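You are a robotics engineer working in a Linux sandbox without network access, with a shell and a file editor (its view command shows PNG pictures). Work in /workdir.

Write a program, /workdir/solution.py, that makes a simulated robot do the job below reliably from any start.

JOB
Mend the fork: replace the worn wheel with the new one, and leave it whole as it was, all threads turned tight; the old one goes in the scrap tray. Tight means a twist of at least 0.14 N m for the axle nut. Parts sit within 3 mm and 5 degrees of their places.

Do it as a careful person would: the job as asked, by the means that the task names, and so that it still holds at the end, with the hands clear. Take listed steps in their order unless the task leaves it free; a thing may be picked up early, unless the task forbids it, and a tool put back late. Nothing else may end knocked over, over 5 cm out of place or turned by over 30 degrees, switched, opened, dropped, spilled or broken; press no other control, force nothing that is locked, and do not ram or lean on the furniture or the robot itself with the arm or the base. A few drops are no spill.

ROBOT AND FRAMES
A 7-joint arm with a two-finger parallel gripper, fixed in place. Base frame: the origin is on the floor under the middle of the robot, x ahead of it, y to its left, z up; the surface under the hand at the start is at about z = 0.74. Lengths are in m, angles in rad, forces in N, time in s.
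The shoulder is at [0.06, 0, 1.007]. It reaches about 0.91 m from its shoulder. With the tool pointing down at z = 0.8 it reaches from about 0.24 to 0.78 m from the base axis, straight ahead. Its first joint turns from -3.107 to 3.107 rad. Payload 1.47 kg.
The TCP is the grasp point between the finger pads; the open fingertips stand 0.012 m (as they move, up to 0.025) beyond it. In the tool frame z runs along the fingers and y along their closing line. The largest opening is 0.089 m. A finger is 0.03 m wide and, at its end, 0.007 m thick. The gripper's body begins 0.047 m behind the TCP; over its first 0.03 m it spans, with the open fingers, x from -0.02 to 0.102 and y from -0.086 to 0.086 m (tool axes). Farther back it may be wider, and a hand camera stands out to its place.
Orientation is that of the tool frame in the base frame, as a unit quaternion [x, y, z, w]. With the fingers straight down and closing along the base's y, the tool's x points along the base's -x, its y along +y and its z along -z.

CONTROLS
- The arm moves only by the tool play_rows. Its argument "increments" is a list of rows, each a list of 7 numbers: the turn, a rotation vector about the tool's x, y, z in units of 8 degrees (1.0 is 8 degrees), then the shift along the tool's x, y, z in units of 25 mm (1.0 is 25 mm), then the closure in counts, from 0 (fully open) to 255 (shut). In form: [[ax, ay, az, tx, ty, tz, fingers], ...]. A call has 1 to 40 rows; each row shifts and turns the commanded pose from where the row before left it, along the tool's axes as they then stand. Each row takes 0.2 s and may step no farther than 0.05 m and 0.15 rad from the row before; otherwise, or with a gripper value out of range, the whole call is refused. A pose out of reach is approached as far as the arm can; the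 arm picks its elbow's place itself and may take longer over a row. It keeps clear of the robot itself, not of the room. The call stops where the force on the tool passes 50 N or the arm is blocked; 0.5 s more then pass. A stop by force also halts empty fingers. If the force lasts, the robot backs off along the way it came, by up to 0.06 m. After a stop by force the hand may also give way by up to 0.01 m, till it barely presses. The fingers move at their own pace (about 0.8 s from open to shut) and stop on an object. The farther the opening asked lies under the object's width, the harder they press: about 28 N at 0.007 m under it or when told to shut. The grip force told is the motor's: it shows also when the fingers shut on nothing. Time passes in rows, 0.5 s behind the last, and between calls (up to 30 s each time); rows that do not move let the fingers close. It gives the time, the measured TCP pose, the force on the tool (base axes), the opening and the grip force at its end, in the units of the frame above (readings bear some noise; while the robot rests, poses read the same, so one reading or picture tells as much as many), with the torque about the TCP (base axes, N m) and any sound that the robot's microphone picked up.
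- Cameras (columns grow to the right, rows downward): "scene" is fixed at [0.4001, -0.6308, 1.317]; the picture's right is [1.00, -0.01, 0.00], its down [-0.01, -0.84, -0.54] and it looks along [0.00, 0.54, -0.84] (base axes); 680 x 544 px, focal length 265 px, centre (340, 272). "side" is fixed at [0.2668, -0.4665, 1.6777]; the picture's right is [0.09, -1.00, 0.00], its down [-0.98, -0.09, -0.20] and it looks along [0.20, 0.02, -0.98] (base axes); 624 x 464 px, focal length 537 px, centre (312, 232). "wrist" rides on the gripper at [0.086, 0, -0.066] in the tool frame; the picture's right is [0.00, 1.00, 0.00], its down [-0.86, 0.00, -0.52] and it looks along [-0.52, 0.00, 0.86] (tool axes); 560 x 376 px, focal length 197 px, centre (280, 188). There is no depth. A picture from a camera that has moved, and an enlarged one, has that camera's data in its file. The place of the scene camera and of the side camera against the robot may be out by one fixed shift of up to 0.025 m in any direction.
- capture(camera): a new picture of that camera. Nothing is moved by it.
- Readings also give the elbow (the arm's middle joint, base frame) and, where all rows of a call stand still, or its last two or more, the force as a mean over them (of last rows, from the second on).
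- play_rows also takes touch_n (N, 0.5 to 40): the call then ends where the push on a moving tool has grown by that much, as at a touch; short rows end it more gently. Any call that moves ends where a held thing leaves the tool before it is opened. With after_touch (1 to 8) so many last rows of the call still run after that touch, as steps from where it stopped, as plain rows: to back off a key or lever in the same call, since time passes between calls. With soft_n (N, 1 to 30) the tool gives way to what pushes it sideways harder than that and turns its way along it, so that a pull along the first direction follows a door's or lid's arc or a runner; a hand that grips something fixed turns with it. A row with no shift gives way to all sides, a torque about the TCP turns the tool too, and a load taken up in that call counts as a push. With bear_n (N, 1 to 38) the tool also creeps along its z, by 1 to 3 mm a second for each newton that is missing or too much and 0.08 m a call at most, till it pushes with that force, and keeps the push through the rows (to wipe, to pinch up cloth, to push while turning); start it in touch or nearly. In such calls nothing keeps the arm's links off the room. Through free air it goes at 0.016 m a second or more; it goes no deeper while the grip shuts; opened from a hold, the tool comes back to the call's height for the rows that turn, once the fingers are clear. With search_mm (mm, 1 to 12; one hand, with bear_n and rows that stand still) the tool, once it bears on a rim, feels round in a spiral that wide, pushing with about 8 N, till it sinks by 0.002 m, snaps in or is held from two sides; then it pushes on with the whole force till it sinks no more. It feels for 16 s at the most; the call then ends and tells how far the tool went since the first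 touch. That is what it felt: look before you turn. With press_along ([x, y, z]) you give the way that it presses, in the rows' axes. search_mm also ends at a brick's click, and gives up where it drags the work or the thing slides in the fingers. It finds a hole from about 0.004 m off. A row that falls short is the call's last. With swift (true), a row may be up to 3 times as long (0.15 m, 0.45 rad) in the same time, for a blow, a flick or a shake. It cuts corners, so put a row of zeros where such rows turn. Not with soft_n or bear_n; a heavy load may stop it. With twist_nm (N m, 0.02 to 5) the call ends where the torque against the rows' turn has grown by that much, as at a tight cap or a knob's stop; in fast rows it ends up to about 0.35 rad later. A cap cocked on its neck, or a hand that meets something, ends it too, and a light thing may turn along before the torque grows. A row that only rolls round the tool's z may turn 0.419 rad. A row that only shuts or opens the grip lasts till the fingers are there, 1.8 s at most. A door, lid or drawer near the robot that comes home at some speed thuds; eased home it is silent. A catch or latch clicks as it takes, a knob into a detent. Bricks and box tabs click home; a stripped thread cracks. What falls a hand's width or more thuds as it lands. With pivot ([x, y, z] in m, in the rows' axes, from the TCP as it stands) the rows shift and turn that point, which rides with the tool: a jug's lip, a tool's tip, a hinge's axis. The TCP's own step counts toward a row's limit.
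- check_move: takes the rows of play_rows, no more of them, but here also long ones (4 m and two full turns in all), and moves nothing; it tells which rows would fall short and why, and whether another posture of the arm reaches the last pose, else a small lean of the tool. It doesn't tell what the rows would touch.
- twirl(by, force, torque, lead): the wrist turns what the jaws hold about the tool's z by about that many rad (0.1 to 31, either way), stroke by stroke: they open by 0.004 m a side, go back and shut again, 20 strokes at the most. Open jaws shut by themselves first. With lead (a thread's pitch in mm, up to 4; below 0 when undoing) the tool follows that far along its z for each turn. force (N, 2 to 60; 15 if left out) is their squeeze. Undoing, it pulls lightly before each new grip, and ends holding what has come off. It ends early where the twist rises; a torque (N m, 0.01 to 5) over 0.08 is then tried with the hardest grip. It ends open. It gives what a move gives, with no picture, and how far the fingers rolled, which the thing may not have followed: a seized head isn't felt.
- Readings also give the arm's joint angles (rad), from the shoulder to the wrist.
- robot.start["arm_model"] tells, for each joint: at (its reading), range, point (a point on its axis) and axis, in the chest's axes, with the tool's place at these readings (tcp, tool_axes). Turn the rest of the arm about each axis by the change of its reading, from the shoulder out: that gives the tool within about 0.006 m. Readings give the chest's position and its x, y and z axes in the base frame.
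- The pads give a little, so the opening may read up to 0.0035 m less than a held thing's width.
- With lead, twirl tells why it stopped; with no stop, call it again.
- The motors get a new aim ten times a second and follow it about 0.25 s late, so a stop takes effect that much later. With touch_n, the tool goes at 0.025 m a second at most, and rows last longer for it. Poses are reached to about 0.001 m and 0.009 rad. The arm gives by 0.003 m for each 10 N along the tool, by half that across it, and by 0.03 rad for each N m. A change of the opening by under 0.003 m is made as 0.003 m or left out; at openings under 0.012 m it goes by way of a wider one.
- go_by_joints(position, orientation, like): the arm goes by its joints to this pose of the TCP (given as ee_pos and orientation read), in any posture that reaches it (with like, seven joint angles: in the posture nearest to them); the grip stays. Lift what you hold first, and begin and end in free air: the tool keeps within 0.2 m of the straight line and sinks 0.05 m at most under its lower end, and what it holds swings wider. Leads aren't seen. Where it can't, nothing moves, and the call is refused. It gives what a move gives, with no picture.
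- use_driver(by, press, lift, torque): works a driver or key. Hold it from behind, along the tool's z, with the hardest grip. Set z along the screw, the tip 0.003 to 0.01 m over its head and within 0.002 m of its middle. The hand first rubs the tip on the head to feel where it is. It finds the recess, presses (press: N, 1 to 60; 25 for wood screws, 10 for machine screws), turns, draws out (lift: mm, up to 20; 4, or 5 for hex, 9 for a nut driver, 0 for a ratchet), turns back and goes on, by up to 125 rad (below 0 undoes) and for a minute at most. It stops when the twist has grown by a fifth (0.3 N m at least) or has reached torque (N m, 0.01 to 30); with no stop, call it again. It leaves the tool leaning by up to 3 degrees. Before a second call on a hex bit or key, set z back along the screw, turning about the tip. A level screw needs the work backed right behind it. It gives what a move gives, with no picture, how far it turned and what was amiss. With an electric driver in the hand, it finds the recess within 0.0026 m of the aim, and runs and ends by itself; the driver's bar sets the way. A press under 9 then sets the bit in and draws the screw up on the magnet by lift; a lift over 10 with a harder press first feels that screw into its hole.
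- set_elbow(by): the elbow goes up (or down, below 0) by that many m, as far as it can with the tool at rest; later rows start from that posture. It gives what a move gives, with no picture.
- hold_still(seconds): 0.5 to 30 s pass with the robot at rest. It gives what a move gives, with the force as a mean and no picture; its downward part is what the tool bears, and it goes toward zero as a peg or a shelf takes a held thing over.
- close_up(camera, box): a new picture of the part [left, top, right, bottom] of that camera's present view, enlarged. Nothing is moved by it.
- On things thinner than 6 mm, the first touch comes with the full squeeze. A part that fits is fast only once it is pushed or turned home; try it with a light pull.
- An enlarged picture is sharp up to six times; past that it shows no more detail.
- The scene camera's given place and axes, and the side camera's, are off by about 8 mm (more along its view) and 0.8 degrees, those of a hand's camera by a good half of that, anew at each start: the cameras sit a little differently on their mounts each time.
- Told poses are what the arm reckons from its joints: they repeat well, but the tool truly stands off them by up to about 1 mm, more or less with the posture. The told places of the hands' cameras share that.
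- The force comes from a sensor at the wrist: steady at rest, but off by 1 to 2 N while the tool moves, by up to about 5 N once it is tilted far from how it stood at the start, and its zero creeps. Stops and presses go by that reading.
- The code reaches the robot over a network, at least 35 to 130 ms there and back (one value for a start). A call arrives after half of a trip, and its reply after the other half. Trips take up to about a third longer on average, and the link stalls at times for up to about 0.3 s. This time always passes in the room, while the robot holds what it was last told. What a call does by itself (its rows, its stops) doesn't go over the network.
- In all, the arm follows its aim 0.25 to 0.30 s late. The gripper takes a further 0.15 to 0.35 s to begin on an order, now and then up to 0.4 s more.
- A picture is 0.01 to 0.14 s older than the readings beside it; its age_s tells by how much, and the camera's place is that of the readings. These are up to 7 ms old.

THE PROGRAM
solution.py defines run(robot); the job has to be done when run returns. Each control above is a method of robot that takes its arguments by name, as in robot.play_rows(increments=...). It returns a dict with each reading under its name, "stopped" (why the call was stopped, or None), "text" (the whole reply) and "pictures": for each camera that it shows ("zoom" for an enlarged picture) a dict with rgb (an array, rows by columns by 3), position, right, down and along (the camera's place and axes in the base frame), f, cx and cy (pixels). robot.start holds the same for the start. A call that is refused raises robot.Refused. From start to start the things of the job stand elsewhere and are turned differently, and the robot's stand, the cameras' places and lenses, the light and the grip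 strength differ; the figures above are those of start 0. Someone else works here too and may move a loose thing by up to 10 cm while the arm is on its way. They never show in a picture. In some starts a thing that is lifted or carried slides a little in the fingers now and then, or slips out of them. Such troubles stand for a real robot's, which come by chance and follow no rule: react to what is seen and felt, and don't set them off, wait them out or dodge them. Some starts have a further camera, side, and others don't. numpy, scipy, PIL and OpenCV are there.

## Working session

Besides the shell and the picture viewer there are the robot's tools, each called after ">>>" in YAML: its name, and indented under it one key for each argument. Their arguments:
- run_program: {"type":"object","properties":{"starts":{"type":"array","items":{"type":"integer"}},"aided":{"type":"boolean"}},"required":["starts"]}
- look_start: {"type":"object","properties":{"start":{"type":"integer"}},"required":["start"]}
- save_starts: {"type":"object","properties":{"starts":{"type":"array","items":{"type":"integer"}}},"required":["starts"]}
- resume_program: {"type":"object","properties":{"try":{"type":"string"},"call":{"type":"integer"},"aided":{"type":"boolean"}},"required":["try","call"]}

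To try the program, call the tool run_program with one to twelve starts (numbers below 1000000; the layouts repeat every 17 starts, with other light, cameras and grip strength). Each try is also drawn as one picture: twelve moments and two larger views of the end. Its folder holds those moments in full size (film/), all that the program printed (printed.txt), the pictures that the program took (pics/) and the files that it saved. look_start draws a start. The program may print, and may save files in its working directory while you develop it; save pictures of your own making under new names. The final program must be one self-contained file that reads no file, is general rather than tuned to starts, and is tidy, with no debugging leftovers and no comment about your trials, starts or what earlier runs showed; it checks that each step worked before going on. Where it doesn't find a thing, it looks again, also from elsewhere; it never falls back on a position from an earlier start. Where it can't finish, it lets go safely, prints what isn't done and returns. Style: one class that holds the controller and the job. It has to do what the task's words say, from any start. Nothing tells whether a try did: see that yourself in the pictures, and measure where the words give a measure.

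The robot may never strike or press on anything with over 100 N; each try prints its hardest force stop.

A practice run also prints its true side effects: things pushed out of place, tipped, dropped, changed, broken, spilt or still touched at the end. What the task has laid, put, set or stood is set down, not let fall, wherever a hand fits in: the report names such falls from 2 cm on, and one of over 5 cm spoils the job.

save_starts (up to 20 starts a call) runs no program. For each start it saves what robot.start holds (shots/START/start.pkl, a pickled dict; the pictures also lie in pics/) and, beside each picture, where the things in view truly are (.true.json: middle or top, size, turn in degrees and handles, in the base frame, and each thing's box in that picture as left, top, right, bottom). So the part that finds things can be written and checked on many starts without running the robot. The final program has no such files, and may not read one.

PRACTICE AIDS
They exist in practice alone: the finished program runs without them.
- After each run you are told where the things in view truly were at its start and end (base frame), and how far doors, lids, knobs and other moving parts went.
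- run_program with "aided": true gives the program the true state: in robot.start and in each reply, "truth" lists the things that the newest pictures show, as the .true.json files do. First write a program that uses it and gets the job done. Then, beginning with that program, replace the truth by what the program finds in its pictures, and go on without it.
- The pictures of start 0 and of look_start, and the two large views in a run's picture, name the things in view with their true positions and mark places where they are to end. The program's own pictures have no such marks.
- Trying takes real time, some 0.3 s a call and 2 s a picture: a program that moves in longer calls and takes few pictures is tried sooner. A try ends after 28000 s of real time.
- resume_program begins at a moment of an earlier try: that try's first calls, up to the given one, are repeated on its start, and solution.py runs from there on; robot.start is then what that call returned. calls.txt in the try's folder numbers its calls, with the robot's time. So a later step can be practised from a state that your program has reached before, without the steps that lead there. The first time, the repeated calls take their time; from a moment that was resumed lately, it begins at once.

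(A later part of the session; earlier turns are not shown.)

```bash
cd /workdir && wc -l main.py && sed -n 1,420p main.py
```

```text
1089 main.py
"""Replaces the worn wheel of a fork that stands in its holder.

Things are found by fitting models of their edges to pictures. The wrist camera is first calibrated on the
fork itself. Every part is measured before it is gripped and again in the fingers, and is lowered by touch.
Poses are 4 x 4 matrices in the base frame. The fork's frame has its origin on the table under the axle and
its x along the leg; a part's frame has its origin at the foot of its bore.
"""
from itertools import product
from types import SimpleNamespace

import cv2
import numpy as np
from scipy import ndimage
from scipy.spatial.transform import Rotation

UP = np.array([0.0, 0.0, 1.0])
TABLE = 0.74                # roughly; the true height is felt
OPEN = 0.0887               # the widest opening of the fingers
TIPS = 0.0248               # the shut fingertips stand this far beyond the TCP
LEANS = np.radians([(-40, -22, 0), (40, 66, 0)])    # the limits about the tool's axes, low over the table
DEEPEST, SHY = 0.008, 0.002  # the fingertips pass a grip's centre by at most, and a part's foot by at least this
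ROLL_LIMIT = 2.7            # of the last joint, with a margin
REACH, WRIST = 0.708, 0.247  # from the shoulder to the wrist, and from there to the TCP
CARRY_HEIGHT = 0.135        # of the TCP over the table: a held part clears the fork
LOOKOUT_HEIGHT = 0.30       # the fingers clear all that stands on the table
AXLE_TOP = 0.0862
TRAY_FLOOR = 0.004
PITCH = 0.00125
TIGHT = 0.16                # N m, with a margin over what the job asks
GOOD_FIT = 0.55             # the share of a model's edges that must be seen
MAP_CELL, MAP_CELLS = 0.004, 220

# Colour cues, as weights on white-balanced red, green and blue. ANY takes a step in any colour.
RED = (1.0, -1.5, 0.5)
YELLOW = (-0.1, 1.1, -1.0)
BLUE = (-1.0, 0.0, 1.0)
LIGHT = (1 / 3, 1 / 3, 1 / 3)
DARK = (-1 / 3, -1 / 3, -1 / 3)
ANY = (0.0, 0.0, 0.0)


# ---------------------------------------------------------------- poses

def wrap(angle):
    return (angle + np.pi) % (2 * np.pi) - np.pi


def unit(vectors):
    return vectors / (np.linalg.norm(vectors, axis=-1, keepdims=True) + 1e-12)


def frame(position=(0, 0, 0), turn=(0, 0, 0)):
    """A pose from a position and a rotation vector."""
    pose = np.eye(4)
    pose[:3, :3] = Rotation.from_rotvec(turn).as_matrix()
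    pose[:3, 3] = position
    return pose


def pointing_down(position, yaw):
    return frame(position, yaw * UP) @ frame(turn=(np.pi, 0, 0))


def between(first, second):
    """The second pose in the frame of the first."""
    return np.linalg.inv(first) @ second


def nudged(pose, change):
    """The pose, shifted and turned along its own axes."""
    return pose @ frame(change[:3], change[3:])


def lifted(pose, height):
    return frame(height * UP) @ pose


def at_height(pose, z):
    return lifted(pose, z - pose[2, 3])


def apply(pose, points):
    return np.asarray(points) @ pose[:3, :3].T + pose[:3, 3]


def turn_of(pose):
    return Rotation.from_matrix(pose[:3, :3]).as_rotvec()


def yaw_of(pose):
    return np.arctan2(pose[1, 0], pose[0, 0])


def tilt_of(pose, up=1):
    """How far the pose's z leans from straight up, or with up = -1 from straight down."""
    return np.arccos(np.clip(up * pose[2, 2], -1, 1))


def angle(first, second):
    return np.linalg.norm(turn_of(between(first, second)))


def distance(first, second):
    return np.linalg.norm(first[:3, 3] - second[:3, 3])


# ---------------------------------------------------------------- models

def arc(radius, centre=(0, 0), span=(0, 2 * np.pi), count=40):
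    """Points on a circle, each with its outward normal."""
    angles = span[0] + (span[1] - span[0]) * (np.arange(count) + 0.5) / count
    normals = np.column_stack([np.cos(angles), np.sin(angles)])
    return np.hstack([centre + radius * normals, normals])


def line(start, end, count=24):
    """Points on a line that has the inside on its left, each with its outward normal."""
    normal = np.subtract(end, start)[::-1] * (1, -1)
    return np.array([[*point, *normal / np.linalg.norm(normal)] for point in np.linspace(start, end, count)])


def rectangle(x0, x1, half, corner):
    return np.vstack([line((x0 + corner, -half), (x1 - corner, -half)), line((x1, corner - half), (x1, half - corner)),
                      line((x1 - corner, half), (x0 + corner, half)), line((x0, half - corner), (x0, corner - half))])


def edge(curve, z, cue, face=1, wall=0.0, steepest=1.0):
    """A curve on a top (face 1) or bottom (face -1), inside which the colour cue is higher. Without a wall it is
    a mark that shows with its face; with one it is part of the outline, in views no steeper than this sine."""
    zeros = np.zeros((len(curve), 1))
    return SimpleNamespace(points=np.hstack([curve[:, :2], zeros + z]), normals=np.hstack([curve[:, 2:], zeros]),
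                           cue=cue, face=face, wall=wall, steepest=steepest)


def prism(curve, bottom, top, cue):
    return [edge(curve, z, cue, face, (top - bottom) / 2) for z, face in ((top, 1), (bottom, -1))]


def leg_edges(foot):
    outline = np.vstack([arc(0.0179, span=(np.pi / 2, 1.5 * np.pi), count=28), line((0, -0.0179), (0.0615, -0.0179)),
                         line((0.0621, -0.0173), (0.0621, 0.0173), 20), line((0.0615, 0.0179), (0, 0.0179))])
    holes = np.vstack([arc(0.0035, (0.0533, y), count=14) for y in (-0.01, 0.01)])
    return prism(outline, foot, foot + 0.01, RED) + [edge(holes, foot + 0.01, ANY), edge(holes, foot, ANY, -1)]


def wheel_edges(tyre_cue, core_cue):
    core, bore = arc(0.027, count=50), arc(0.00427, count=30)
    return prism(arc(0.03785, count=50), 0.0014, 0.0224, tyre_cue) + [
        edge(core, 0.0238, core_cue), edge(bore, 0.035, DARK), edge(arc(0.00964), 0.035, LIGHT),
        edge(core, 0.0, core_cue, -1), edge(bore, 0.0, DARK, -1), edge(arc(0.0205), 0.0345, ANY, 1, 0.001, 0.4)]


def turns(yaws, pitches=(0,), rolls=(0,)):
    """Orientations to try in a search: so many yaws, with each of these pitches and rolls in degrees."""
    angles = product(np.arange(yaws) * 360 / yaws, pitches, rolls)
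    return [frame(turn=turn) for turn in Rotation.from_euler('ZYX', list(angles), degrees=True).as_rotvec()]


def model(name, edges, **facts):
    """A thing's description. middle: the point it is searched by; ring: the radius round it at which colour passes
    the test; grid, rests, leans: steps and orientations of the search; blocks: its bulk, as x from, x to, half width
    and top; pinches: the ways to grip it, as centre, turn of the closing line from y, and width, the usual one first;
    seat: the height of its foot in the fork."""
    return SimpleNamespace(name=name, edges=edges, points=np.vstack([each.points for each in edges]), **facts)


def tinted(cue):
    return lambda rgb: rgb @ cue > 0.25 * (rgb.max(axis=-1) + 0.1)


BY_FACES, BY_ENDS = (np.pi / 2, 0, 0), (0, 0, np.pi / 2)
ROUND = dict(round=True, flat=turns(1), tipped=turns(1, (180,)) + turns(24, (90,)),
             leaning=turns(18, (22, 45, 67, 113, 135, 158)))
WHEEL = dict(ROUND, middle=(0, 0, 0.012), grid=0.004, blocks=[(-0.038, 0.038, 0.038, 0.035)], seat=0.031,
             pinches=[((0, 0, 0.012), (0, 0, 0), 0.0756), ((0, 0, 0.0175), BY_FACES, 0.035)])

NUT = model('axle nut', prism(arc(0.01275, count=61), 0.0028, 0.013, YELLOW) + [
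    edge(arc(0.00434, count=30), 0.013, ANY), edge(arc(0.0046, count=30), 0.0, ANY, -1),
    edge(arc(0.0078, count=30), 0.0, ANY, -1), edge(arc(0.0078, count=30), 0.0, YELLOW, -1, 0.001, 0.25)],
    middle=(0, 0, 0.00775), ring=0.0085, test=tinted(YELLOW), grid=0.0015, blocks=[(-0.013, 0.013, 0.013, 0.013)],
    pinches=[((0, 0, 0.00775), (0, 0, 0), 0.0257), ((0, 0, 0.0065), BY_FACES, 0.013)], seat=0.077, **ROUND)
LEG = model('fork leg', leg_edges(0.0) + [edge(arc(0.00453, count=20), z, ANY, face) for z, face in ((0.01, 1), (0, -1))],
            middle=(0.022, 0, 0.005), ring=0.008, test=tinted(RED), grid=0.003, round=False,
            flat=turns(48), tipped=turns(48, rolls=(90,)), leaning=turns(24, (-40, -20, 0, 20, 40), (-60, -30, 0, 30, 60, 90)),
            blocks=[(-0.018, 0.062, 0.018, 0.01)], seat=0.067,
            pinches=[((0.024, 0, 0.005), (0, 0, 0), 0.036), ((0.024, 0, 0.005), BY_FACES, 0.01),
                     ((0.022, 0, 0.005), BY_ENDS, 0.0796)])
NEW = model('new wheel', wheel_edges(BLUE, np.negative(BLUE)), ring=0.03, test=tinted(BLUE), **WHEEL)
OLD = model('worn wheel', wheel_edges(ANY, DARK), ring=0.022, test=lambda rgb: rgb.max(axis=-1) < 0.55, **WHEEL)
TRAY = model('scrap tray', prism(rectangle(-0.0565, 0.0565, 0.0673, 0.014), 0.0, 0.0275, YELLOW),
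             middle=(0, 0, 0.02), ring=0.048, test=tinted(YELLOW), grid=0.005, round=False, flat=turns(72)[:36],
             blocks=[(-0.0575, 0.0575, 0.0675, 0.028)])
FORK = model('fork', prism(rectangle(-0.049, 0.0992, 0.0555, 0.002), 0.0, 0.0074, DARK) + leg_edges(LEG.seat) + [
    edge(arc(0.01275, count=61), NUT.seat + 0.013, YELLOW), edge(arc(0.00434, count=30), NUT.seat + 0.013, ANY)],
    middle=(0.038, 0, 0.077), ring=0.008, test=tinted(RED), grid=0.003, round=False, flat=turns(72),
    blocks=[(-0.049, 0.099, 0.056, 0.008), (-0.018, 0.062, 0.018, 0.031), (-0.005, 0.005, 0.005, AXLE_TOP),
            (0.044, 0.096, 0.024, 0.075), (0.066, 0.075, 0.034, 0.083)])


def corners(block):
    x0, x1, half, top = block
    return np.array(list(product((x0, x1), (-half, half), (0, top))))


def middle_of(thing, pose):
    return apply(pose, thing.middle)


def lowest(thing, pose):
    return apply(pose, thing.points)[:, 2].min()


def turned_over(part, pose):
    return pose @ frame(part.middle, (np.pi, 0, 0)) @ frame(np.negative(part.middle))


def gap_to(thing, pose, points):
    """How far these points stay from a thing's bulk. Heights are known well, so room over it counts fivefold."""
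    points, gaps = apply(np.linalg.inv(pose), points), []
    for x0, x1, half, top in thing.blocks:
        corner = half * thing.round
        outside = np.abs(points[:, :2] - ((x0 + x1) / 2, 0)) - ((x1 - x0) / 2, half) + corner
        beside = np.linalg.norm(np.maximum(outside, 0), axis=1) + np.minimum(outside.max(axis=1), 0) - corner
        beside = np.maximum(beside, -beside - 0.008) if thing is TRAY else beside       # the tray is only walls
        gaps.append(np.maximum(beside, 5 * (points[:, 2] - top)).min())
    return min(gaps)


def showing(thing, eye):
    """The edge points that show from an eye in the thing's frame, as rows of place, outward way and cue."""
    rows = []
    for each in thing.edges:
        points, rays = each.points, unit(eye - each.points)
        slope, facing = rays[:, 2], np.sum(rays * each.normals, axis=1)
        ways = each.normals * np.abs(slope)[:, None] - np.outer(np.sign(slope) * facing, UP)
        if not each.wall:
            shown = each.face * slope > 0.25
        else:
            shown = ((each.face * slope > 0) != (facing > 0)) & (np.abs(slope) <= each.steepest)
            for k in np.flatnonzero((facing * np.roll(facing, 1) < 0) & (np.abs(slope) < 0.6)):     # the wall's ends
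                way = np.array([-rays[k, 1], rays[k, 0], 0])
                way *= np.sign(way @ (each.normals[k] + each.normals[k - 1]))
                rows += [[[*(points[k] - each.face * down * UP), *way, *each.cue]]
                         for down in np.arange(0.0015, each.wall, 0.0015)]
        rows.append(np.hstack([points, ways, np.tile(each.cue, (len(points), 1))])[shown])
    rows = np.vstack(rows)
    rows[:, 3:6] = unit(rows[:, 3:6])
    return rows


# ---------------------------------------------------------------- the hand

def tips_at(gap):
    """How far the fingertips stand beyond the TCP."""
    return 0.0254 - 2.75 * (gap - 0.02) ** 2


def opening_for(width):
    return min(OPEN, width + 0.021)


def hand_points(width):
    """Points, in the tool frame, under the gripper's body and on fingers that open round a thing this wide."""
    half, tips = opening_for(width) / 2, tips_at(width)
    sections = ((width / 2, tips), (half + 0.007, tips), (half + 0.014, 0.0), (half + 0.03, -0.025))
    fingers = [(x, side * y, z) for x, side, (y, z) in product((-0.015, 0, 0.015), (-1, 1), sections)]
    return np.array(fingers + list(product(np.linspace(-0.02, 0.11, 12), np.linspace(-0.086, 0.086, 15), [-0.047])))


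def usual_grasp(part, pose, yaw):
    """The tool's pose, at this yaw, for holding a level part in the usual way."""
    centre, _, width = part.pinches[0]
    return pointing_down(apply(pose, centre) + (tips_at(width) - min(DEEPEST, centre[2] - SHY)) * UP, yaw)


def grasps(part, pose):
    """Each way to grip a part from above, as the tool's pose and the width; the fingertips stay over its foot."""
    spins = np.arctan2(pose[2, 1], pose[2, 0]) + np.arange(12) * np.pi / 12 if part.round else [0.0]
    ways = Rotation.from_euler('YZ', list(product(np.arange(32) * np.pi / 16, (0, np.pi)))).as_rotvec()
    for (centre, closing, width), spin in product(part.pinches, spins):
        pinch = pose @ frame(centre, spin * UP) @ frame(turn=closing)
        for tool in (pinch @ frame(turn=way) for way in ways):
            drop = np.abs(tool[2, :2]) @ (0.015, opening_for(width) / 2)
            depth = min(DEEPEST, tool[2, 3] - drop - SHY - lowest(part, pose))
            if tilt_of(tool, -1) < 0.45 and depth > -0.001:
                yield tool @ frame((0, 0, depth - tips_at(width))), width


def levelling(in_hand):
    """The lean of a tool that points down which brings the held part most nearly upright."""
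    axis = np.cross(in_hand[:3, 2], -UP)
    return frame(turn=np.clip(unit(axis) * tilt_of(in_hand, -1), *LEANS))


# ---------------------------------------------------------------- pictures

def white_of(picture):
    """The colour of the bright, nearly grey surfaces that fill much of a wide picture."""
    pixels = picture['rgb'][::4, ::4].reshape(-1, 3) + 1.0
    pixels = pixels[pixels.sum(axis=1) >= np.median(pixels.sum(axis=1))]
    tint = np.ptp(pixels, axis=1) / pixels.max(axis=1)
    return np.median(pixels[tint <= np.quantile(tint, 0.7)], axis=0)


def make_view(picture, white, correction=np.eye(4)):
    told = np.eye(4)
    told[:3] = np.column_stack([picture[key] for key in ('right', 'down', 'along', 'position')])
    image = cv2.GaussianBlur((picture['rgb'] / white).astype(np.float32), (0, 0), 0.7)
    return SimpleNamespace(image=image, told=told, pose=told @ correction, f=picture['f'],
                           centre=np.array([picture['cx'], picture['cy']]) - 0.5)


def project(view, points):
    local = (points - view.pose[:3, 3]) @ view.pose[:3, :3]
    return view.centre + view.f * local[..., :2] / np.maximum(local[..., 2:], 1e-3)


def colours(view, points):
    """The colours that show at a grid of points; NaN outside the picture."""
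    return cv2.remap(view.image, project(view, points).astype(np.float32), None, cv2.INTER_LINEAR,
                     borderMode=cv2.BORDER_CONSTANT, borderValue=(np.nan,) * 3)


def contrast(cues, inner, outer):
    """How much each edge's cue falls from the inner colours to the outer ones (edges by samples by 3)."""
    step = inner - outer
    signed = np.einsum('nkc,nc->nk', step, cues)
    return np.where(cues.any(axis=1)[:, None], signed, np.linalg.norm(step, axis=2) / 1.7)


def seek(thing, view, around, radius, orientations):
    """Likely poses, each with a score, of a thing that lies near a point and at its height."""
    steps = np.arange(-radius, radius, thing.grid)
    places = np.stack(np.meshgrid(steps, steps, [0.0]), axis=-1).reshape(-1, 3)
    places = around + thing.middle[2] * UP + places[np.linalg.norm(places, axis=1) <= radius]
    ring = edge(arc(thing.ring, count=12), 0, ANY).points
    places = np.concatenate([some[thing.test(colours(view, some[:, None] + ring)).mean(axis=1) > 0.3]
                             for some in np.array_split(places, len(places) // 30000 + 1)])
    eye, tiles, found = view.pose[:3, 3], np.round((places[:, :2] - around[:2]) / 0.1) @ (1, 1000), []
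    for tile, turn in product(np.unique(tiles), orientations):
        pose = turn @ frame(np.negative(thing.middle))
        rays = places[tiles == tile] - eye
        middles = eye + rays * (around[2] - lowest(thing, pose) - eye[2]) / rays[:, 2:]
        rows = showing(thing, apply(np.linalg.inv(pose), eye - middles.mean(axis=0)))[::3]
        inner, outer = (colours(view, apply(pose, rows[:, :3] + side * thing.grid * rows[:, 3:6])[:, None] + middles)
                        for side in (-1, 1))
        step = contrast(rows[:, 6:], inner, outer) / (np.maximum(inner, outer).max(axis=2) + 0.1)
        scores = np.clip(np.nan_to_num(step) / 0.3, -0.5, 1).mean(axis=0)
        found.append((scores.max(), frame(middles[np.argmax(scores)]) @ pose))
    return found


def likeliest(thing, found, view, places, each=1):
    """The best of the poses that a search found: some unlike ones for each of the best places in the picture."""
    groups, axes = [], [2] if thing.round else [0, 2]
    for score, pose in sorted(found, key=lambda result: -result[0])[:400]:
        offset = middle_of(thing, pose) - view.pose[:3, 3]
        group = next((poses for ray, poses in groups if np.linalg.norm(np.cross(offset, ray)) < 0.03), [])
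        alike = any(distance(pose, other) < 0.02 and np.abs(pose - other)[:3, axes].max() < 0.45 for other in group)
        if score > 0.25 and len(group) < each and not alike:
            if not group:
                groups.append((unit(offset), group))
            group.append(pose)
    return [poses for _, poses in groups[:places]]


def match(thing, pose, view, reach):
    """Looks across each edge, within reach, for the step in colour that belongs to it."""
    rows, in_camera = showing(thing, between(pose, view.pose)[:3, 3]), between(view.pose, pose)
    points, ways = rows[:, :3], rows[:, 3:6]
    pixel = np.linalg.norm(apply(in_camera, thing.middle)) / view.f
    span = np.clip(reach / pixel, 2, 80)
    offsets = np.arange(-np.ceil(span) - 2, np.ceil(span) + 2.1, 0.5)
    profile = colours(view, apply(pose, points[:, None] + pixel * offsets[:, None] * ways[:, None]))
    inside = np.isfinite(profile).all(axis=(1, 2))
    profile, offsets = np.nan_to_num(profile), offsets[3:-3]
    steps = contrast(rows[:, 6:], profile[:, :-4], profile[:, 4:]) / (profile.max(axis=2).mean(axis=1)[:, None] + 0.1)
    peaks = (steps[:, 1:-1] > steps[:, :-2]) & (steps[:, 1:-1] >= steps[:, 2:])
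    best = np.argmax(peaks * steps[:, 1:-1] * np.exp(-(offsets / span) ** 2), axis=1)
    before, peak, after = (steps[np.arange(len(rows)), best + k] for k in range(3))
    shift = offsets[best] + 0.25 * np.clip((after - before) / (2 * peak - before - after + 1e-9), -1, 1)
    rays, ways = unit(apply(in_camera, points + pixel * shift[:, None] * ways)), ways @ in_camera[:3, :3].T
    return SimpleNamespace(points=points, planes=ways - rays * np.sum(rays * ways, axis=1, keepdims=True), pixel=pixel,
                           weights=np.clip((peak - 0.04) / 0.08, 0, 1) * inside * peaks.any(axis=1))


def misses(found, pose, view):
    """How far the edges lie from the planes of sight through the steps that were found for them."""
    return np.sum(apply(between(view.pose, pose), found.points) * found.planes, axis=1)


def settle(errors_of, weights, start, spread, tolerance):
    """Robust least squares; spread tells how far each unknown may plausibly lie from zero."""
    values, spread = np.array(start, float), np.array(spread)
    for _ in range(4):
        errors = errors_of(values)
        slopes = np.column_stack([(errors_of(values + step) - errors) / 1e-3 for step in np.diag(spread) * 1e-3])
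        trust = weights / (1 + (errors / tolerance) ** 2) ** 2 / (3 * tolerance) ** 2
        normal = slopes.T @ (slopes * trust[:, None]) + np.eye(len(values))
        values -= spread * np.linalg.solve(normal, slopes.T @ (trust * errors) + values / spread)
    return values


def fit(thing, pose, view, depth=0.004, tilt=0.04):
    """Refines a thing's pose on its edges. quality is the share of them that agree, evidence their lead in number."""
    spread = (max(0.005, depth), max(0.005, depth), depth, tilt, tilt, 1e-5 if thing.round else max(0.08, tilt))
    change = np.zeros(6)
    for reach in (max(0.004, 2 * thing.grid), 0.004, 0.0025, 0.0015, 0.001, 0.0007):
        found = match(thing, nudged(pose, change), view, reach)
        change = settle(lambda values: misses(found, nudged(pose, values), view), found.weights, change, spread,
                        max(0.4 * reach, 0.8 * found.pixel))
    pose = nudged(pose, change)
    agreeing = found.weights * (np.abs(misses(found, pose, view)) < max(0.0005, 0.2 * thing.grid, found.pixel))
    return SimpleNamespace(pose=pose, quality=agreeing.mean(), evidence=np.sum(agreeing - 0.4))


def best_fit(thing, guesses, view, enough=1.0, **freedom):
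    """The best of the fits from several guesses, or the first that is good enough."""
    best = SimpleNamespace(pose=None, quality=0.0, evidence=-np.inf)
    for guess in guesses:
```

```bash
cd /workdir && sed -n 420,780p main.py
```

```text
    for guess in guesses:
        best = max(best, fit(thing, guess, view, **freedom), key=lambda result: result.evidence)
        if best.quality >= enough:
            break
    return best


def calibrate(views, poses):
    """The camera's correction and the fork's pose that agree with the fork as fitted in each view."""
    found = [match(FORK, pose, view, 0.0008) for view, pose in zip(views, poses)]
    middle = frame(np.mean([pose[:3, 3] for pose in poses], axis=0), yaw_of(poses[-1]) * UP)

    def errors_of(values):
        for view in views:
            view.pose = nudged(view.told, values[:6])
        return np.concatenate([misses(f, nudged(middle, values[6:]), view) for f, view in zip(found, views)])

    weights, values = np.concatenate([f.weights for f in found]), np.zeros(12)
    for tolerance in (0.02, 0.004, 0.001, 0.0004):
        values = settle(errors_of, weights, values, [0.008] * 3 + [0.012] * 3 + [0.01] * 3 + [1e-5, 1e-5, 0.05], tolerance)
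    agreement = np.average(np.abs(errors_of(values)) < 0.0007, weights=weights)
    return frame(values[:3], values[3:6]), nudged(middle, values[6:]), agreement


def map_table(view, fork, known):
    """For a grid in the fork's frame, the distance to the nearest clutter or table edge; negative beyond it."""
    light = cv2.GaussianBlur(view.image.mean(axis=2), (0, 0), 0.7)
    slope = np.hypot(*np.gradient(np.log(light + 0.02)))
    tint = np.ptp(view.image, axis=2) / (view.image.max(axis=2) + 0.1)
    clutter = ((slope > 0.028) | (tint > 0.2) | (light < 0.35)).astype(np.uint8)
    for thing, pose in known:
        for x0, x1, half, top in thing.blocks:
            outline = project(view, apply(pose, corners((x0 - 0.01, x1 + 0.01, half + 0.01, top))))
            cv2.fillConvexPoly(clutter, cv2.convexHull(outline.astype(np.int32)), 0)
    labels = ndimage.label(clutter)[0]
    clutter[np.bincount(labels.ravel())[labels] < 20] = 0
    steps = (np.arange(MAP_CELLS) - MAP_CELLS // 2) * MAP_CELL
    grid = apply(fork, np.stack(np.meshgrid(steps, steps, [0.0], indexing='ij'), axis=-1)[:, :, 0])
    bare = cv2.remap(clutter, project(view, grid).astype(np.float32), None, cv2.INTER_NEAREST, borderValue=1) == 0
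    labels = ndimage.label(ndimage.distance_transform_edt(bare) > 6)[0]       # no leaking through narrow gaps
    bare &= ndimage.distance_transform_edt(labels != labels[MAP_CELLS // 2, MAP_CELLS // 2]) <= 9
    return (ndimage.distance_transform_edt(bare) - ndimage.distance_transform_edt(~bare)) * MAP_CELL


# ---------------------------------------------------------------- the robot

class ForkRepair:
    """The controller and the job. InterruptedError marks a mishap that calls for another try at the same
    part, RuntimeError one that ends the job."""

    def __init__(self, robot):
        self.robot = robot
        self.reading = robot.start
        self.aim = self.tool
        self.closure = 0
        self.shoulder = np.add(robot.start['chest position'], robot.start['arm_model']['point'][1])
        picture = robot.start['pictures']['wrist']
        self.white = white_of(picture)
        self.lens = make_view(picture, self.white)
        self.camera_on_tool = between(self.tool, self.lens.told)
        self.correction = np.eye(4)
        self.table = TABLE
        self.fork = None
        self.room = None
        self.where = {}         # the last known pose of each loose thing, by name
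        self.taken_spots = []   # places on the table where something unseen was in the way
        self.fallen = None      # the part that may lie any way up
        self.held = None
        self.in_hand = None     # the held part's pose in the tool frame
        self.width = None       # of the fingers on it

    # ------------------------------------------------------------ moving

    @property
    def tool(self):
        return frame(self.reading['ee_pos'], Rotation.from_quat(self.reading['orientation']).as_rotvec())

    @property
    def working_yaw(self):
        """The hand's yaw at the fork: the fingers close across the leg, the camera is on the open side."""
        return yaw_of(self.fork) + np.pi

    def bearing(self, pose):
        return np.arctan2(pose[1, 3] - self.shoulder[1], pose[0, 3] - self.shoulder[0])

    def roll(self, pose):
        """How far the last joint is turned from the middle of its range at this pose."""
        return wrap(yaw_of(pose) - self.bearing(pose))

    def within_reach(self, pose):
        """The pose, leaning outward about the TCP as far as the arm needs to get there."""
        wrist = apply(pose, (0, 0, -WRIST)) - self.shoulder
        excess = np.hypot(*wrist[:2]) - np.sqrt(REACH ** 2 - wrist[2] ** 2)
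        leaning = frame(turn=np.arcsin(np.clip(excess / WRIST, 0, 0.6)) * unit(np.cross(wrist, UP))) @ pose
        leaning[:3, 3] = pose[:3, 3]
        return leaning

    def command(self, control, **arguments):
        self.reading = getattr(self.robot, control)(**arguments)
        if self.held and self.reading['finger_gap'] < self.width - 0.004:
            self.fallen, self.held, self.aim = self.held, None, self.tool
            self.where[self.fallen.name] = self.tool @ self.in_hand
            raise InterruptedError(f'the {self.fallen.name} slipped out of the fingers')
        return self.reading['stopped']

    def rows_to(self, goal, step):
        """Rows along a straight line, turning the way round that keeps the last joint in its range."""
        start, wound = self.aim, -self.reading['joint angles'][6]
        spin = self.roll(goal) - wound - wrap(self.roll(start) - wound) + wrap(self.bearing(goal) - self.bearing(start))
        if abs(wrap(spin)) < 0.2:
            spin = wrap(spin)
        lean = turn_of(between(frame(turn=spin * UP) @ start, goal))
        count = int(max(1, np.ceil(distance(start, goal) / step), np.ceil((abs(spin) + np.linalg.norm(lean)) / 0.14)))
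        rows, last = [], start
        for share in np.arange(1, count + 1) / count:
            pose = frame(turn=share * spin * UP) @ start @ frame(turn=share * lean)
            pose[:3, 3] = (1 - share) * start[:3, 3] + share * goal[:3, 3]
            change, last = between(last, pose), pose
            rows.append([*(turn_of(change) / np.radians(8)).tolist(), *(change[:3, 3] / 0.025).tolist(), self.closure])
        return rows

    def move(self, pose, step=0.03, **guard):
        """Goes straight to a pose; tells whether it got there without being stopped."""
        goal = self.within_reach(pose)
        for _ in range(2):
            start, rows = self.aim[:3, 3], self.rows_to(goal, step)
            for first in range(0, len(rows), 40):
                stopped = self.command('play_rows', increments=rows[first:first + 40], **guard)
                if stopped:
                    self.aim = self.tool
                    if 'as much as was asked' in stopped:       # a touch leaves the aim on its line
                        way = (goal[:3, 3] - start) / (np.linalg.norm(goal[:3, 3] - start) + 1e-9)
                        self.aim[:3, :3] = goal[:3, :3]
                        self.aim[:3, 3] = start + way * ((self.aim[:3, 3] - start) @ way)
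                    return False
            error = between(goal, self.tool)
            if np.linalg.norm(error[:3, 3]) < 0.002 and np.linalg.norm(turn_of(error)) < 0.02:
                self.aim = goal @ frame(0.3 * error[:3, 3], 0.3 * turn_of(error))
                return True
            self.aim = self.tool
        return distance(goal, self.tool) < 0.004

    def rise(self, height=CARRY_HEIGHT):
        if self.aim[2, 3] < self.table + height - 0.002:
            self.move(at_height(self.aim, self.table + height), step=0.02)

    def travel(self, pose):
        """Goes to a pose at or over the carrying height: up, across with no strong lean, and down."""
        height = max(pose[2, 3], self.aim[2, 3], self.table + CARRY_HEIGHT)
        self.rise(height - self.table)
        for end in (self.aim, pose):
            if tilt_of(end, -1) > 0.6:
                self.move(pointing_down((*end[:2, 3], height), yaw_of(end)))
        self.move(at_height(pose, height))
        if height > pose[2, 3] + 0.002:
            self.move(pose)

    def set_fingers(self, gap):
        self.closure = int(np.clip(round(255 * (1 - gap / OPEN)), 0, 255))
        self.command('play_rows', increments=[[0, 0, 0, 0, 0, 0, self.closure]])

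    def grips(self, width):
        return abs(self.reading['finger_gap'] - width) < 0.003 and self.reading['gripper_force'] > 8

    # ------------------------------------------------------------ looking

    def look(self):
        return make_view(self.robot.capture(camera='wrist')['pictures']['wrist'], self.white, self.correction)

    def zoom(self, thing, pose, margin=0.008):
        """An enlarged picture of the place where a thing is expected."""
        self.lens.pose = self.tool @ self.camera_on_tool @ self.correction
        points = apply(pose, thing.points)
        pixels = project(self.lens, np.vstack([points + side * margin * axis for side in (-1, 1) for axis in np.eye(3)]))
        size = np.array(self.lens.image.shape[1::-1])
        half = size / 2 * np.clip(np.max(np.ptp(pixels, axis=0) / size) * 1.1, 1 / 6, 1)
        middle = np.clip((pixels.min(axis=0) + pixels.max(axis=0)) / 2, half, size - half)
        reply = self.robot.close_up(camera='wrist', box=[int(edge) for edge in (*(middle - half), *(middle + half))])
        return make_view(reply['pictures']['zoom'], self.white, self.correction)

    def measure(self, thing, pose, least=GOOD_FIT):
        """The exact pose of a thing that is about at this pose, or None if it isn't there."""
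        view = self.zoom(thing, pose)
        best = best_fit(thing, [lifted(pose, height) for height in (0, 0.004, -0.004)], view, enough=0.8)
        best = best_fit(thing, [best.pose], view)
        if best.quality < least:
            return None
        self.where[thing.name] = self.settled(thing, best.pose)
        return self.where[thing.name]

    def settled(self, thing, pose):
        """A measured pose without its noise: flat or on edge if it nearly is, and not under the table."""
        tilt = tilt_of(pose)
        error = tilt - np.pi / 2 * round(tilt / (np.pi / 2))
        if abs(error) < 0.05 + 0.15 * np.sin(tilt):
            middle = middle_of(thing, pose)
            pose = frame(middle, error * unit(np.cross(pose[:3, 2], UP))) @ frame(-middle) @ pose
        return lifted(pose, max(0.0, self.table - lowest(thing, pose)))

    def measure_fork(self, rough, radius, least):
        """The fork's pose as the camera sees it now, and that view; the camera's height may be off."""
        view = self.zoom(FORK, rough, radius)
        around = apply(rough, (FORK.middle[0], 0, 0))
        searches = [seek(FORK, view, around + height * UP, 2 * radius, FORK.flat) for height in (0, -0.01, 0.01)]
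        guesses = [poses[0] for found in searches for poses in likeliest(FORK, found, view, 1)]
        best = best_fit(FORK, guesses, view, depth=0.01, tilt=0.02)
        return (best.pose if best.quality >= least else None), view

    def measure_in_hand(self):
        """Updates the held part's pose in the fingers; tells whether it was seen."""
        middle = middle_of(self.held, self.in_hand)
        slides = [self.tool @ frame(middle + (x, 0, z), (0, tip, 0)) @ frame(-middle) @ self.in_hand
                  for tip, x, z in product((0, 0.15, -0.15), (0, 0.005, -0.005), (0, 0.004, 0.008))]
        best = best_fit(self.held, slides, self.zoom(self.held, slides[0]), enough=0.7, tilt=0.08)
        if best.quality >= GOOD_FIT:
            self.in_hand = between(self.tool, best.pose)
        return best.quality >= GOOD_FIT

    def lookouts(self, thing):
        """Poses to look from: over where the thing was, from several sides, then over the whole table."""
        places = [apply(self.fork, (x, -0.08, LOOKOUT_HEIGHT)) for x in (-0.08, 0.08, 0.2)]
        if thing.name in self.where:
            x, y, _ = middle_of(thing, self.where[thing.name])
            places = [(x, y, self.table + height) for height in (CARRY_HEIGHT + 0.005, 0.2)] + places
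        for place in places:
            bearing = self.bearing(frame(place))
            first = np.clip(wrap(self.working_yaw - bearing), -ROLL_LIMIT, ROLL_LIMIT)
            for roll in (first, first - 2.1 * np.sign(first), -2.1 * np.sign(first)):
                yield pointing_down(place, bearing + roll)

    def spot(self, thing, view):
        """Finds a thing in a wide view: at rest on the table, or any way up on or against the fork or the tray."""
        last = self.where.get(thing.name, self.fork)
        rests = thing.flat + (thing.tipped if thing is self.fallen else [])
        found = seek(thing, view, np.append(middle_of(thing, last)[:2], self.table), 0.3, rests)
        if thing is self.fallen:
            spaces = [(apply(self.fork, (0.02, 0, height)), 0.12 - 0.4 * height) for height in (0.0, 0.031, 0.067)]
            for around, radius in spaces + [(self.where[TRAY.name][:3, 3], 0.11)] * (thing is OLD):
                found += seek(thing, view, around, radius, rests)
                found += [(score - 0.1, pose) for score, pose in seek(thing, view, around, radius, thing.leaning)]
        found = [(score, pose) for score, pose in found if thing is TRAY or self.room_at(pose[None, :3, 3])[0] > -0.03]
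        best = SimpleNamespace(quality=0.0, evidence=-np.inf)
        for guesses in likeliest(thing, found, view, 4, 12 if thing is self.fallen else 2):
            close = self.zoom(thing, guesses[0], 0.015)
            fits = [fit(thing, guess, close, 0.01, 0.2 if thing is self.fallen else 0.02) for guess in guesses]
            if thing is self.fallen and thing.round:
                fits += [fit(thing, turned_over(thing, each.pose), close) for each in fits if each.quality > 0.45]
            fits = [each for each in fits if lowest(thing, each.pose) > self.table - 0.006]
            best = max([best] + fits, key=lambda result: result.evidence)
            if best.quality > 0.75:
                break
        if best.quality >= GOOD_FIT:
            return self.measure(thing, best.pose)

    def locate(self, thing):
        """Finds a loose thing, looking from one place after another."""
        for lookout in self.lookouts(thing):
            self.travel(lookout)
            known = thing.name in self.where and thing is not self.fallen
            pose = self.measure(thing, self.where[thing.name]) if known else None
            if pose is None:
                pose = self.spot(thing, self.look())
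            if pose is not None:
                return pose
            if thing is not TRAY:
                self.fallen = thing
        raise RuntimeError(f'the {thing.name} was not found')

    # ------------------------------------------------------------ keeping clear

    def room_at(self, points):
        cells = apply(np.linalg.inv(self.fork), points)[:, :2] / MAP_CELL + MAP_CELLS // 2
        return ndimage.map_coordinates(self.room, cells.T, order=1, mode='nearest')

    def clearance(self, points, part):
        """How far these points stay from the fork, the loose things but this part, clutter and the table's edge."""
        obstacles = [(thing, self.where[thing.name]) for thing in (NUT, LEG, NEW, OLD, TRAY)
                     if thing.name in self.where and thing is not part]
        obstacles += [(FORK, self.fork)] + [(NEW, spot) for spot in self.taken_spots]
        heights = points[:, 2] - self.table
        return min(np.min(self.room_at(points) + 0.6 * heights), *(gap_to(*each, points) for each in obstacles))

    def comfort(self, tool, width, part):
        """How well the hand can take up this pose: above all room round it, then reach, then little turning."""
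        reached = self.within_reach(tool)
        points = apply(reached, hand_points(width))
        if abs(self.roll(tool)) > ROLL_LIMIT or points[:, 2].min() < self.table - 0.002:
            return -np.inf
        room = self.clearance(points, part)
        return (min(room, 0.02) + 3 * min(room - 0.004, 0) - 0.05 * angle(tool, reached)
                - 0.002 * abs(wrap(yaw_of(tool) - self.working_yaw)))

    # ------------------------------------------------------------ handling parts

    def seat(self, part):
        return lifted(self.fork, part.seat)

    def choose_grasp(self, part, pose, failed):
        """The best grasp unlike those that failed: one that holds the part square, or can turn it upright."""
        if np.linalg.norm(between(self.fork, pose)[:2, 3]) < 0.003 and tilt_of(pose) < 0.1 and part.round:
            return usual_grasp(part, pose, self.working_yaw), part.pinches[0][2]

        def merit(grasp):
            tool, width = grasp
            in_hand = between(tool, pose)
            awry = tilt_of(in_hand, -1) + 1.5 * tilt_of(levelling(in_hand) @ in_hand, -1)
            awry += (width != part.pinches[0][2]) + 3 * sum(angle(tool, other) < 0.35 for other in failed)
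            return self.comfort(tool, width, part) - 0.02 * awry

        return max(grasps(part, pose), key=merit, default=(usual_grasp(part, pose, self.working_yaw), part.pinches[0][2]))

    def approach(self, part, pose, hold, width):
        """Brings the open fingers round a part; gives the part's pose, or None if it has moved or is blocked."""
        self.set_fingers(opening_for(width))
        clear = tips_at(opening_for(width)) + 0.008 - apply(np.linalg.inv(hold), part.points)[:, 2].min()
        over = pose @ hold @ frame((0, 0, -clear))
        self.travel(at_height(over, max(over[2, 3], self.table + CARRY_HEIGHT)))
        for back in (clear, 0.0):
            tool = pose @ hold @ frame((0, 0, -back))
            self.move(tool, step=0.005, touch_n=5)
            expected, pose = pose, self.measure(part, pose, least=0.45)
            if pose is None or np.linalg.norm(middle_of(part, pose) - middle_of(part, expected)) > 0.005:
                return None
        return pose if distance(self.tool, tool) < 0.003 else None

    def take(self, part):
        """Grips a part wherever it lies and lifts it."""
        failed = []
        for _ in range(8):
            pose = self.locate(part)
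            tool, width = self.choose_grasp(part, pose, failed)
            pose = self.approach(part, pose, between(pose, tool), width)
            if pose is not None:
                self.set_fingers(width - 0.008)
                if self.grips(width):
                    self.held, self.in_hand, self.width, self.fallen = part, between(self.tool, pose), width, None
                    return self.lift(part)
                self.set_fingers(opening_for(width))
                self.fallen = part
            failed.append(tool)
            self.back_out()
        raise RuntimeError(f'the {part.name} could not be gripped')

    def lift(self, part):
        start = self.aim
        self.measure_in_hand()
        height = max(self.table + self.carry_height(), start[2, 3] + 0.02)
        if not self.move(at_height(start, height), step=0.005, touch_n=15):
            self.move(start, step=0.003, touch_n=6)
            self.release()
            raise InterruptedError(f'the {part.name} does not come free')

    def holds_square(self):
        """Whether the held part sits in the fingers in the usual way."""
        pose = self.tool @ self.in_hand
        usual = usual_grasp(self.held, np.eye(4), 0.0)
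        return (self.width == self.held.pinches[0][2] and tilt_of(self.in_hand, -1) < 0.1
                and distance(pose @ usual, self.tool) < 0.008)

    def carry_height(self):
        return CARRY_HEIGHT + (0.0 if self.holds_square() else 0.035)
```

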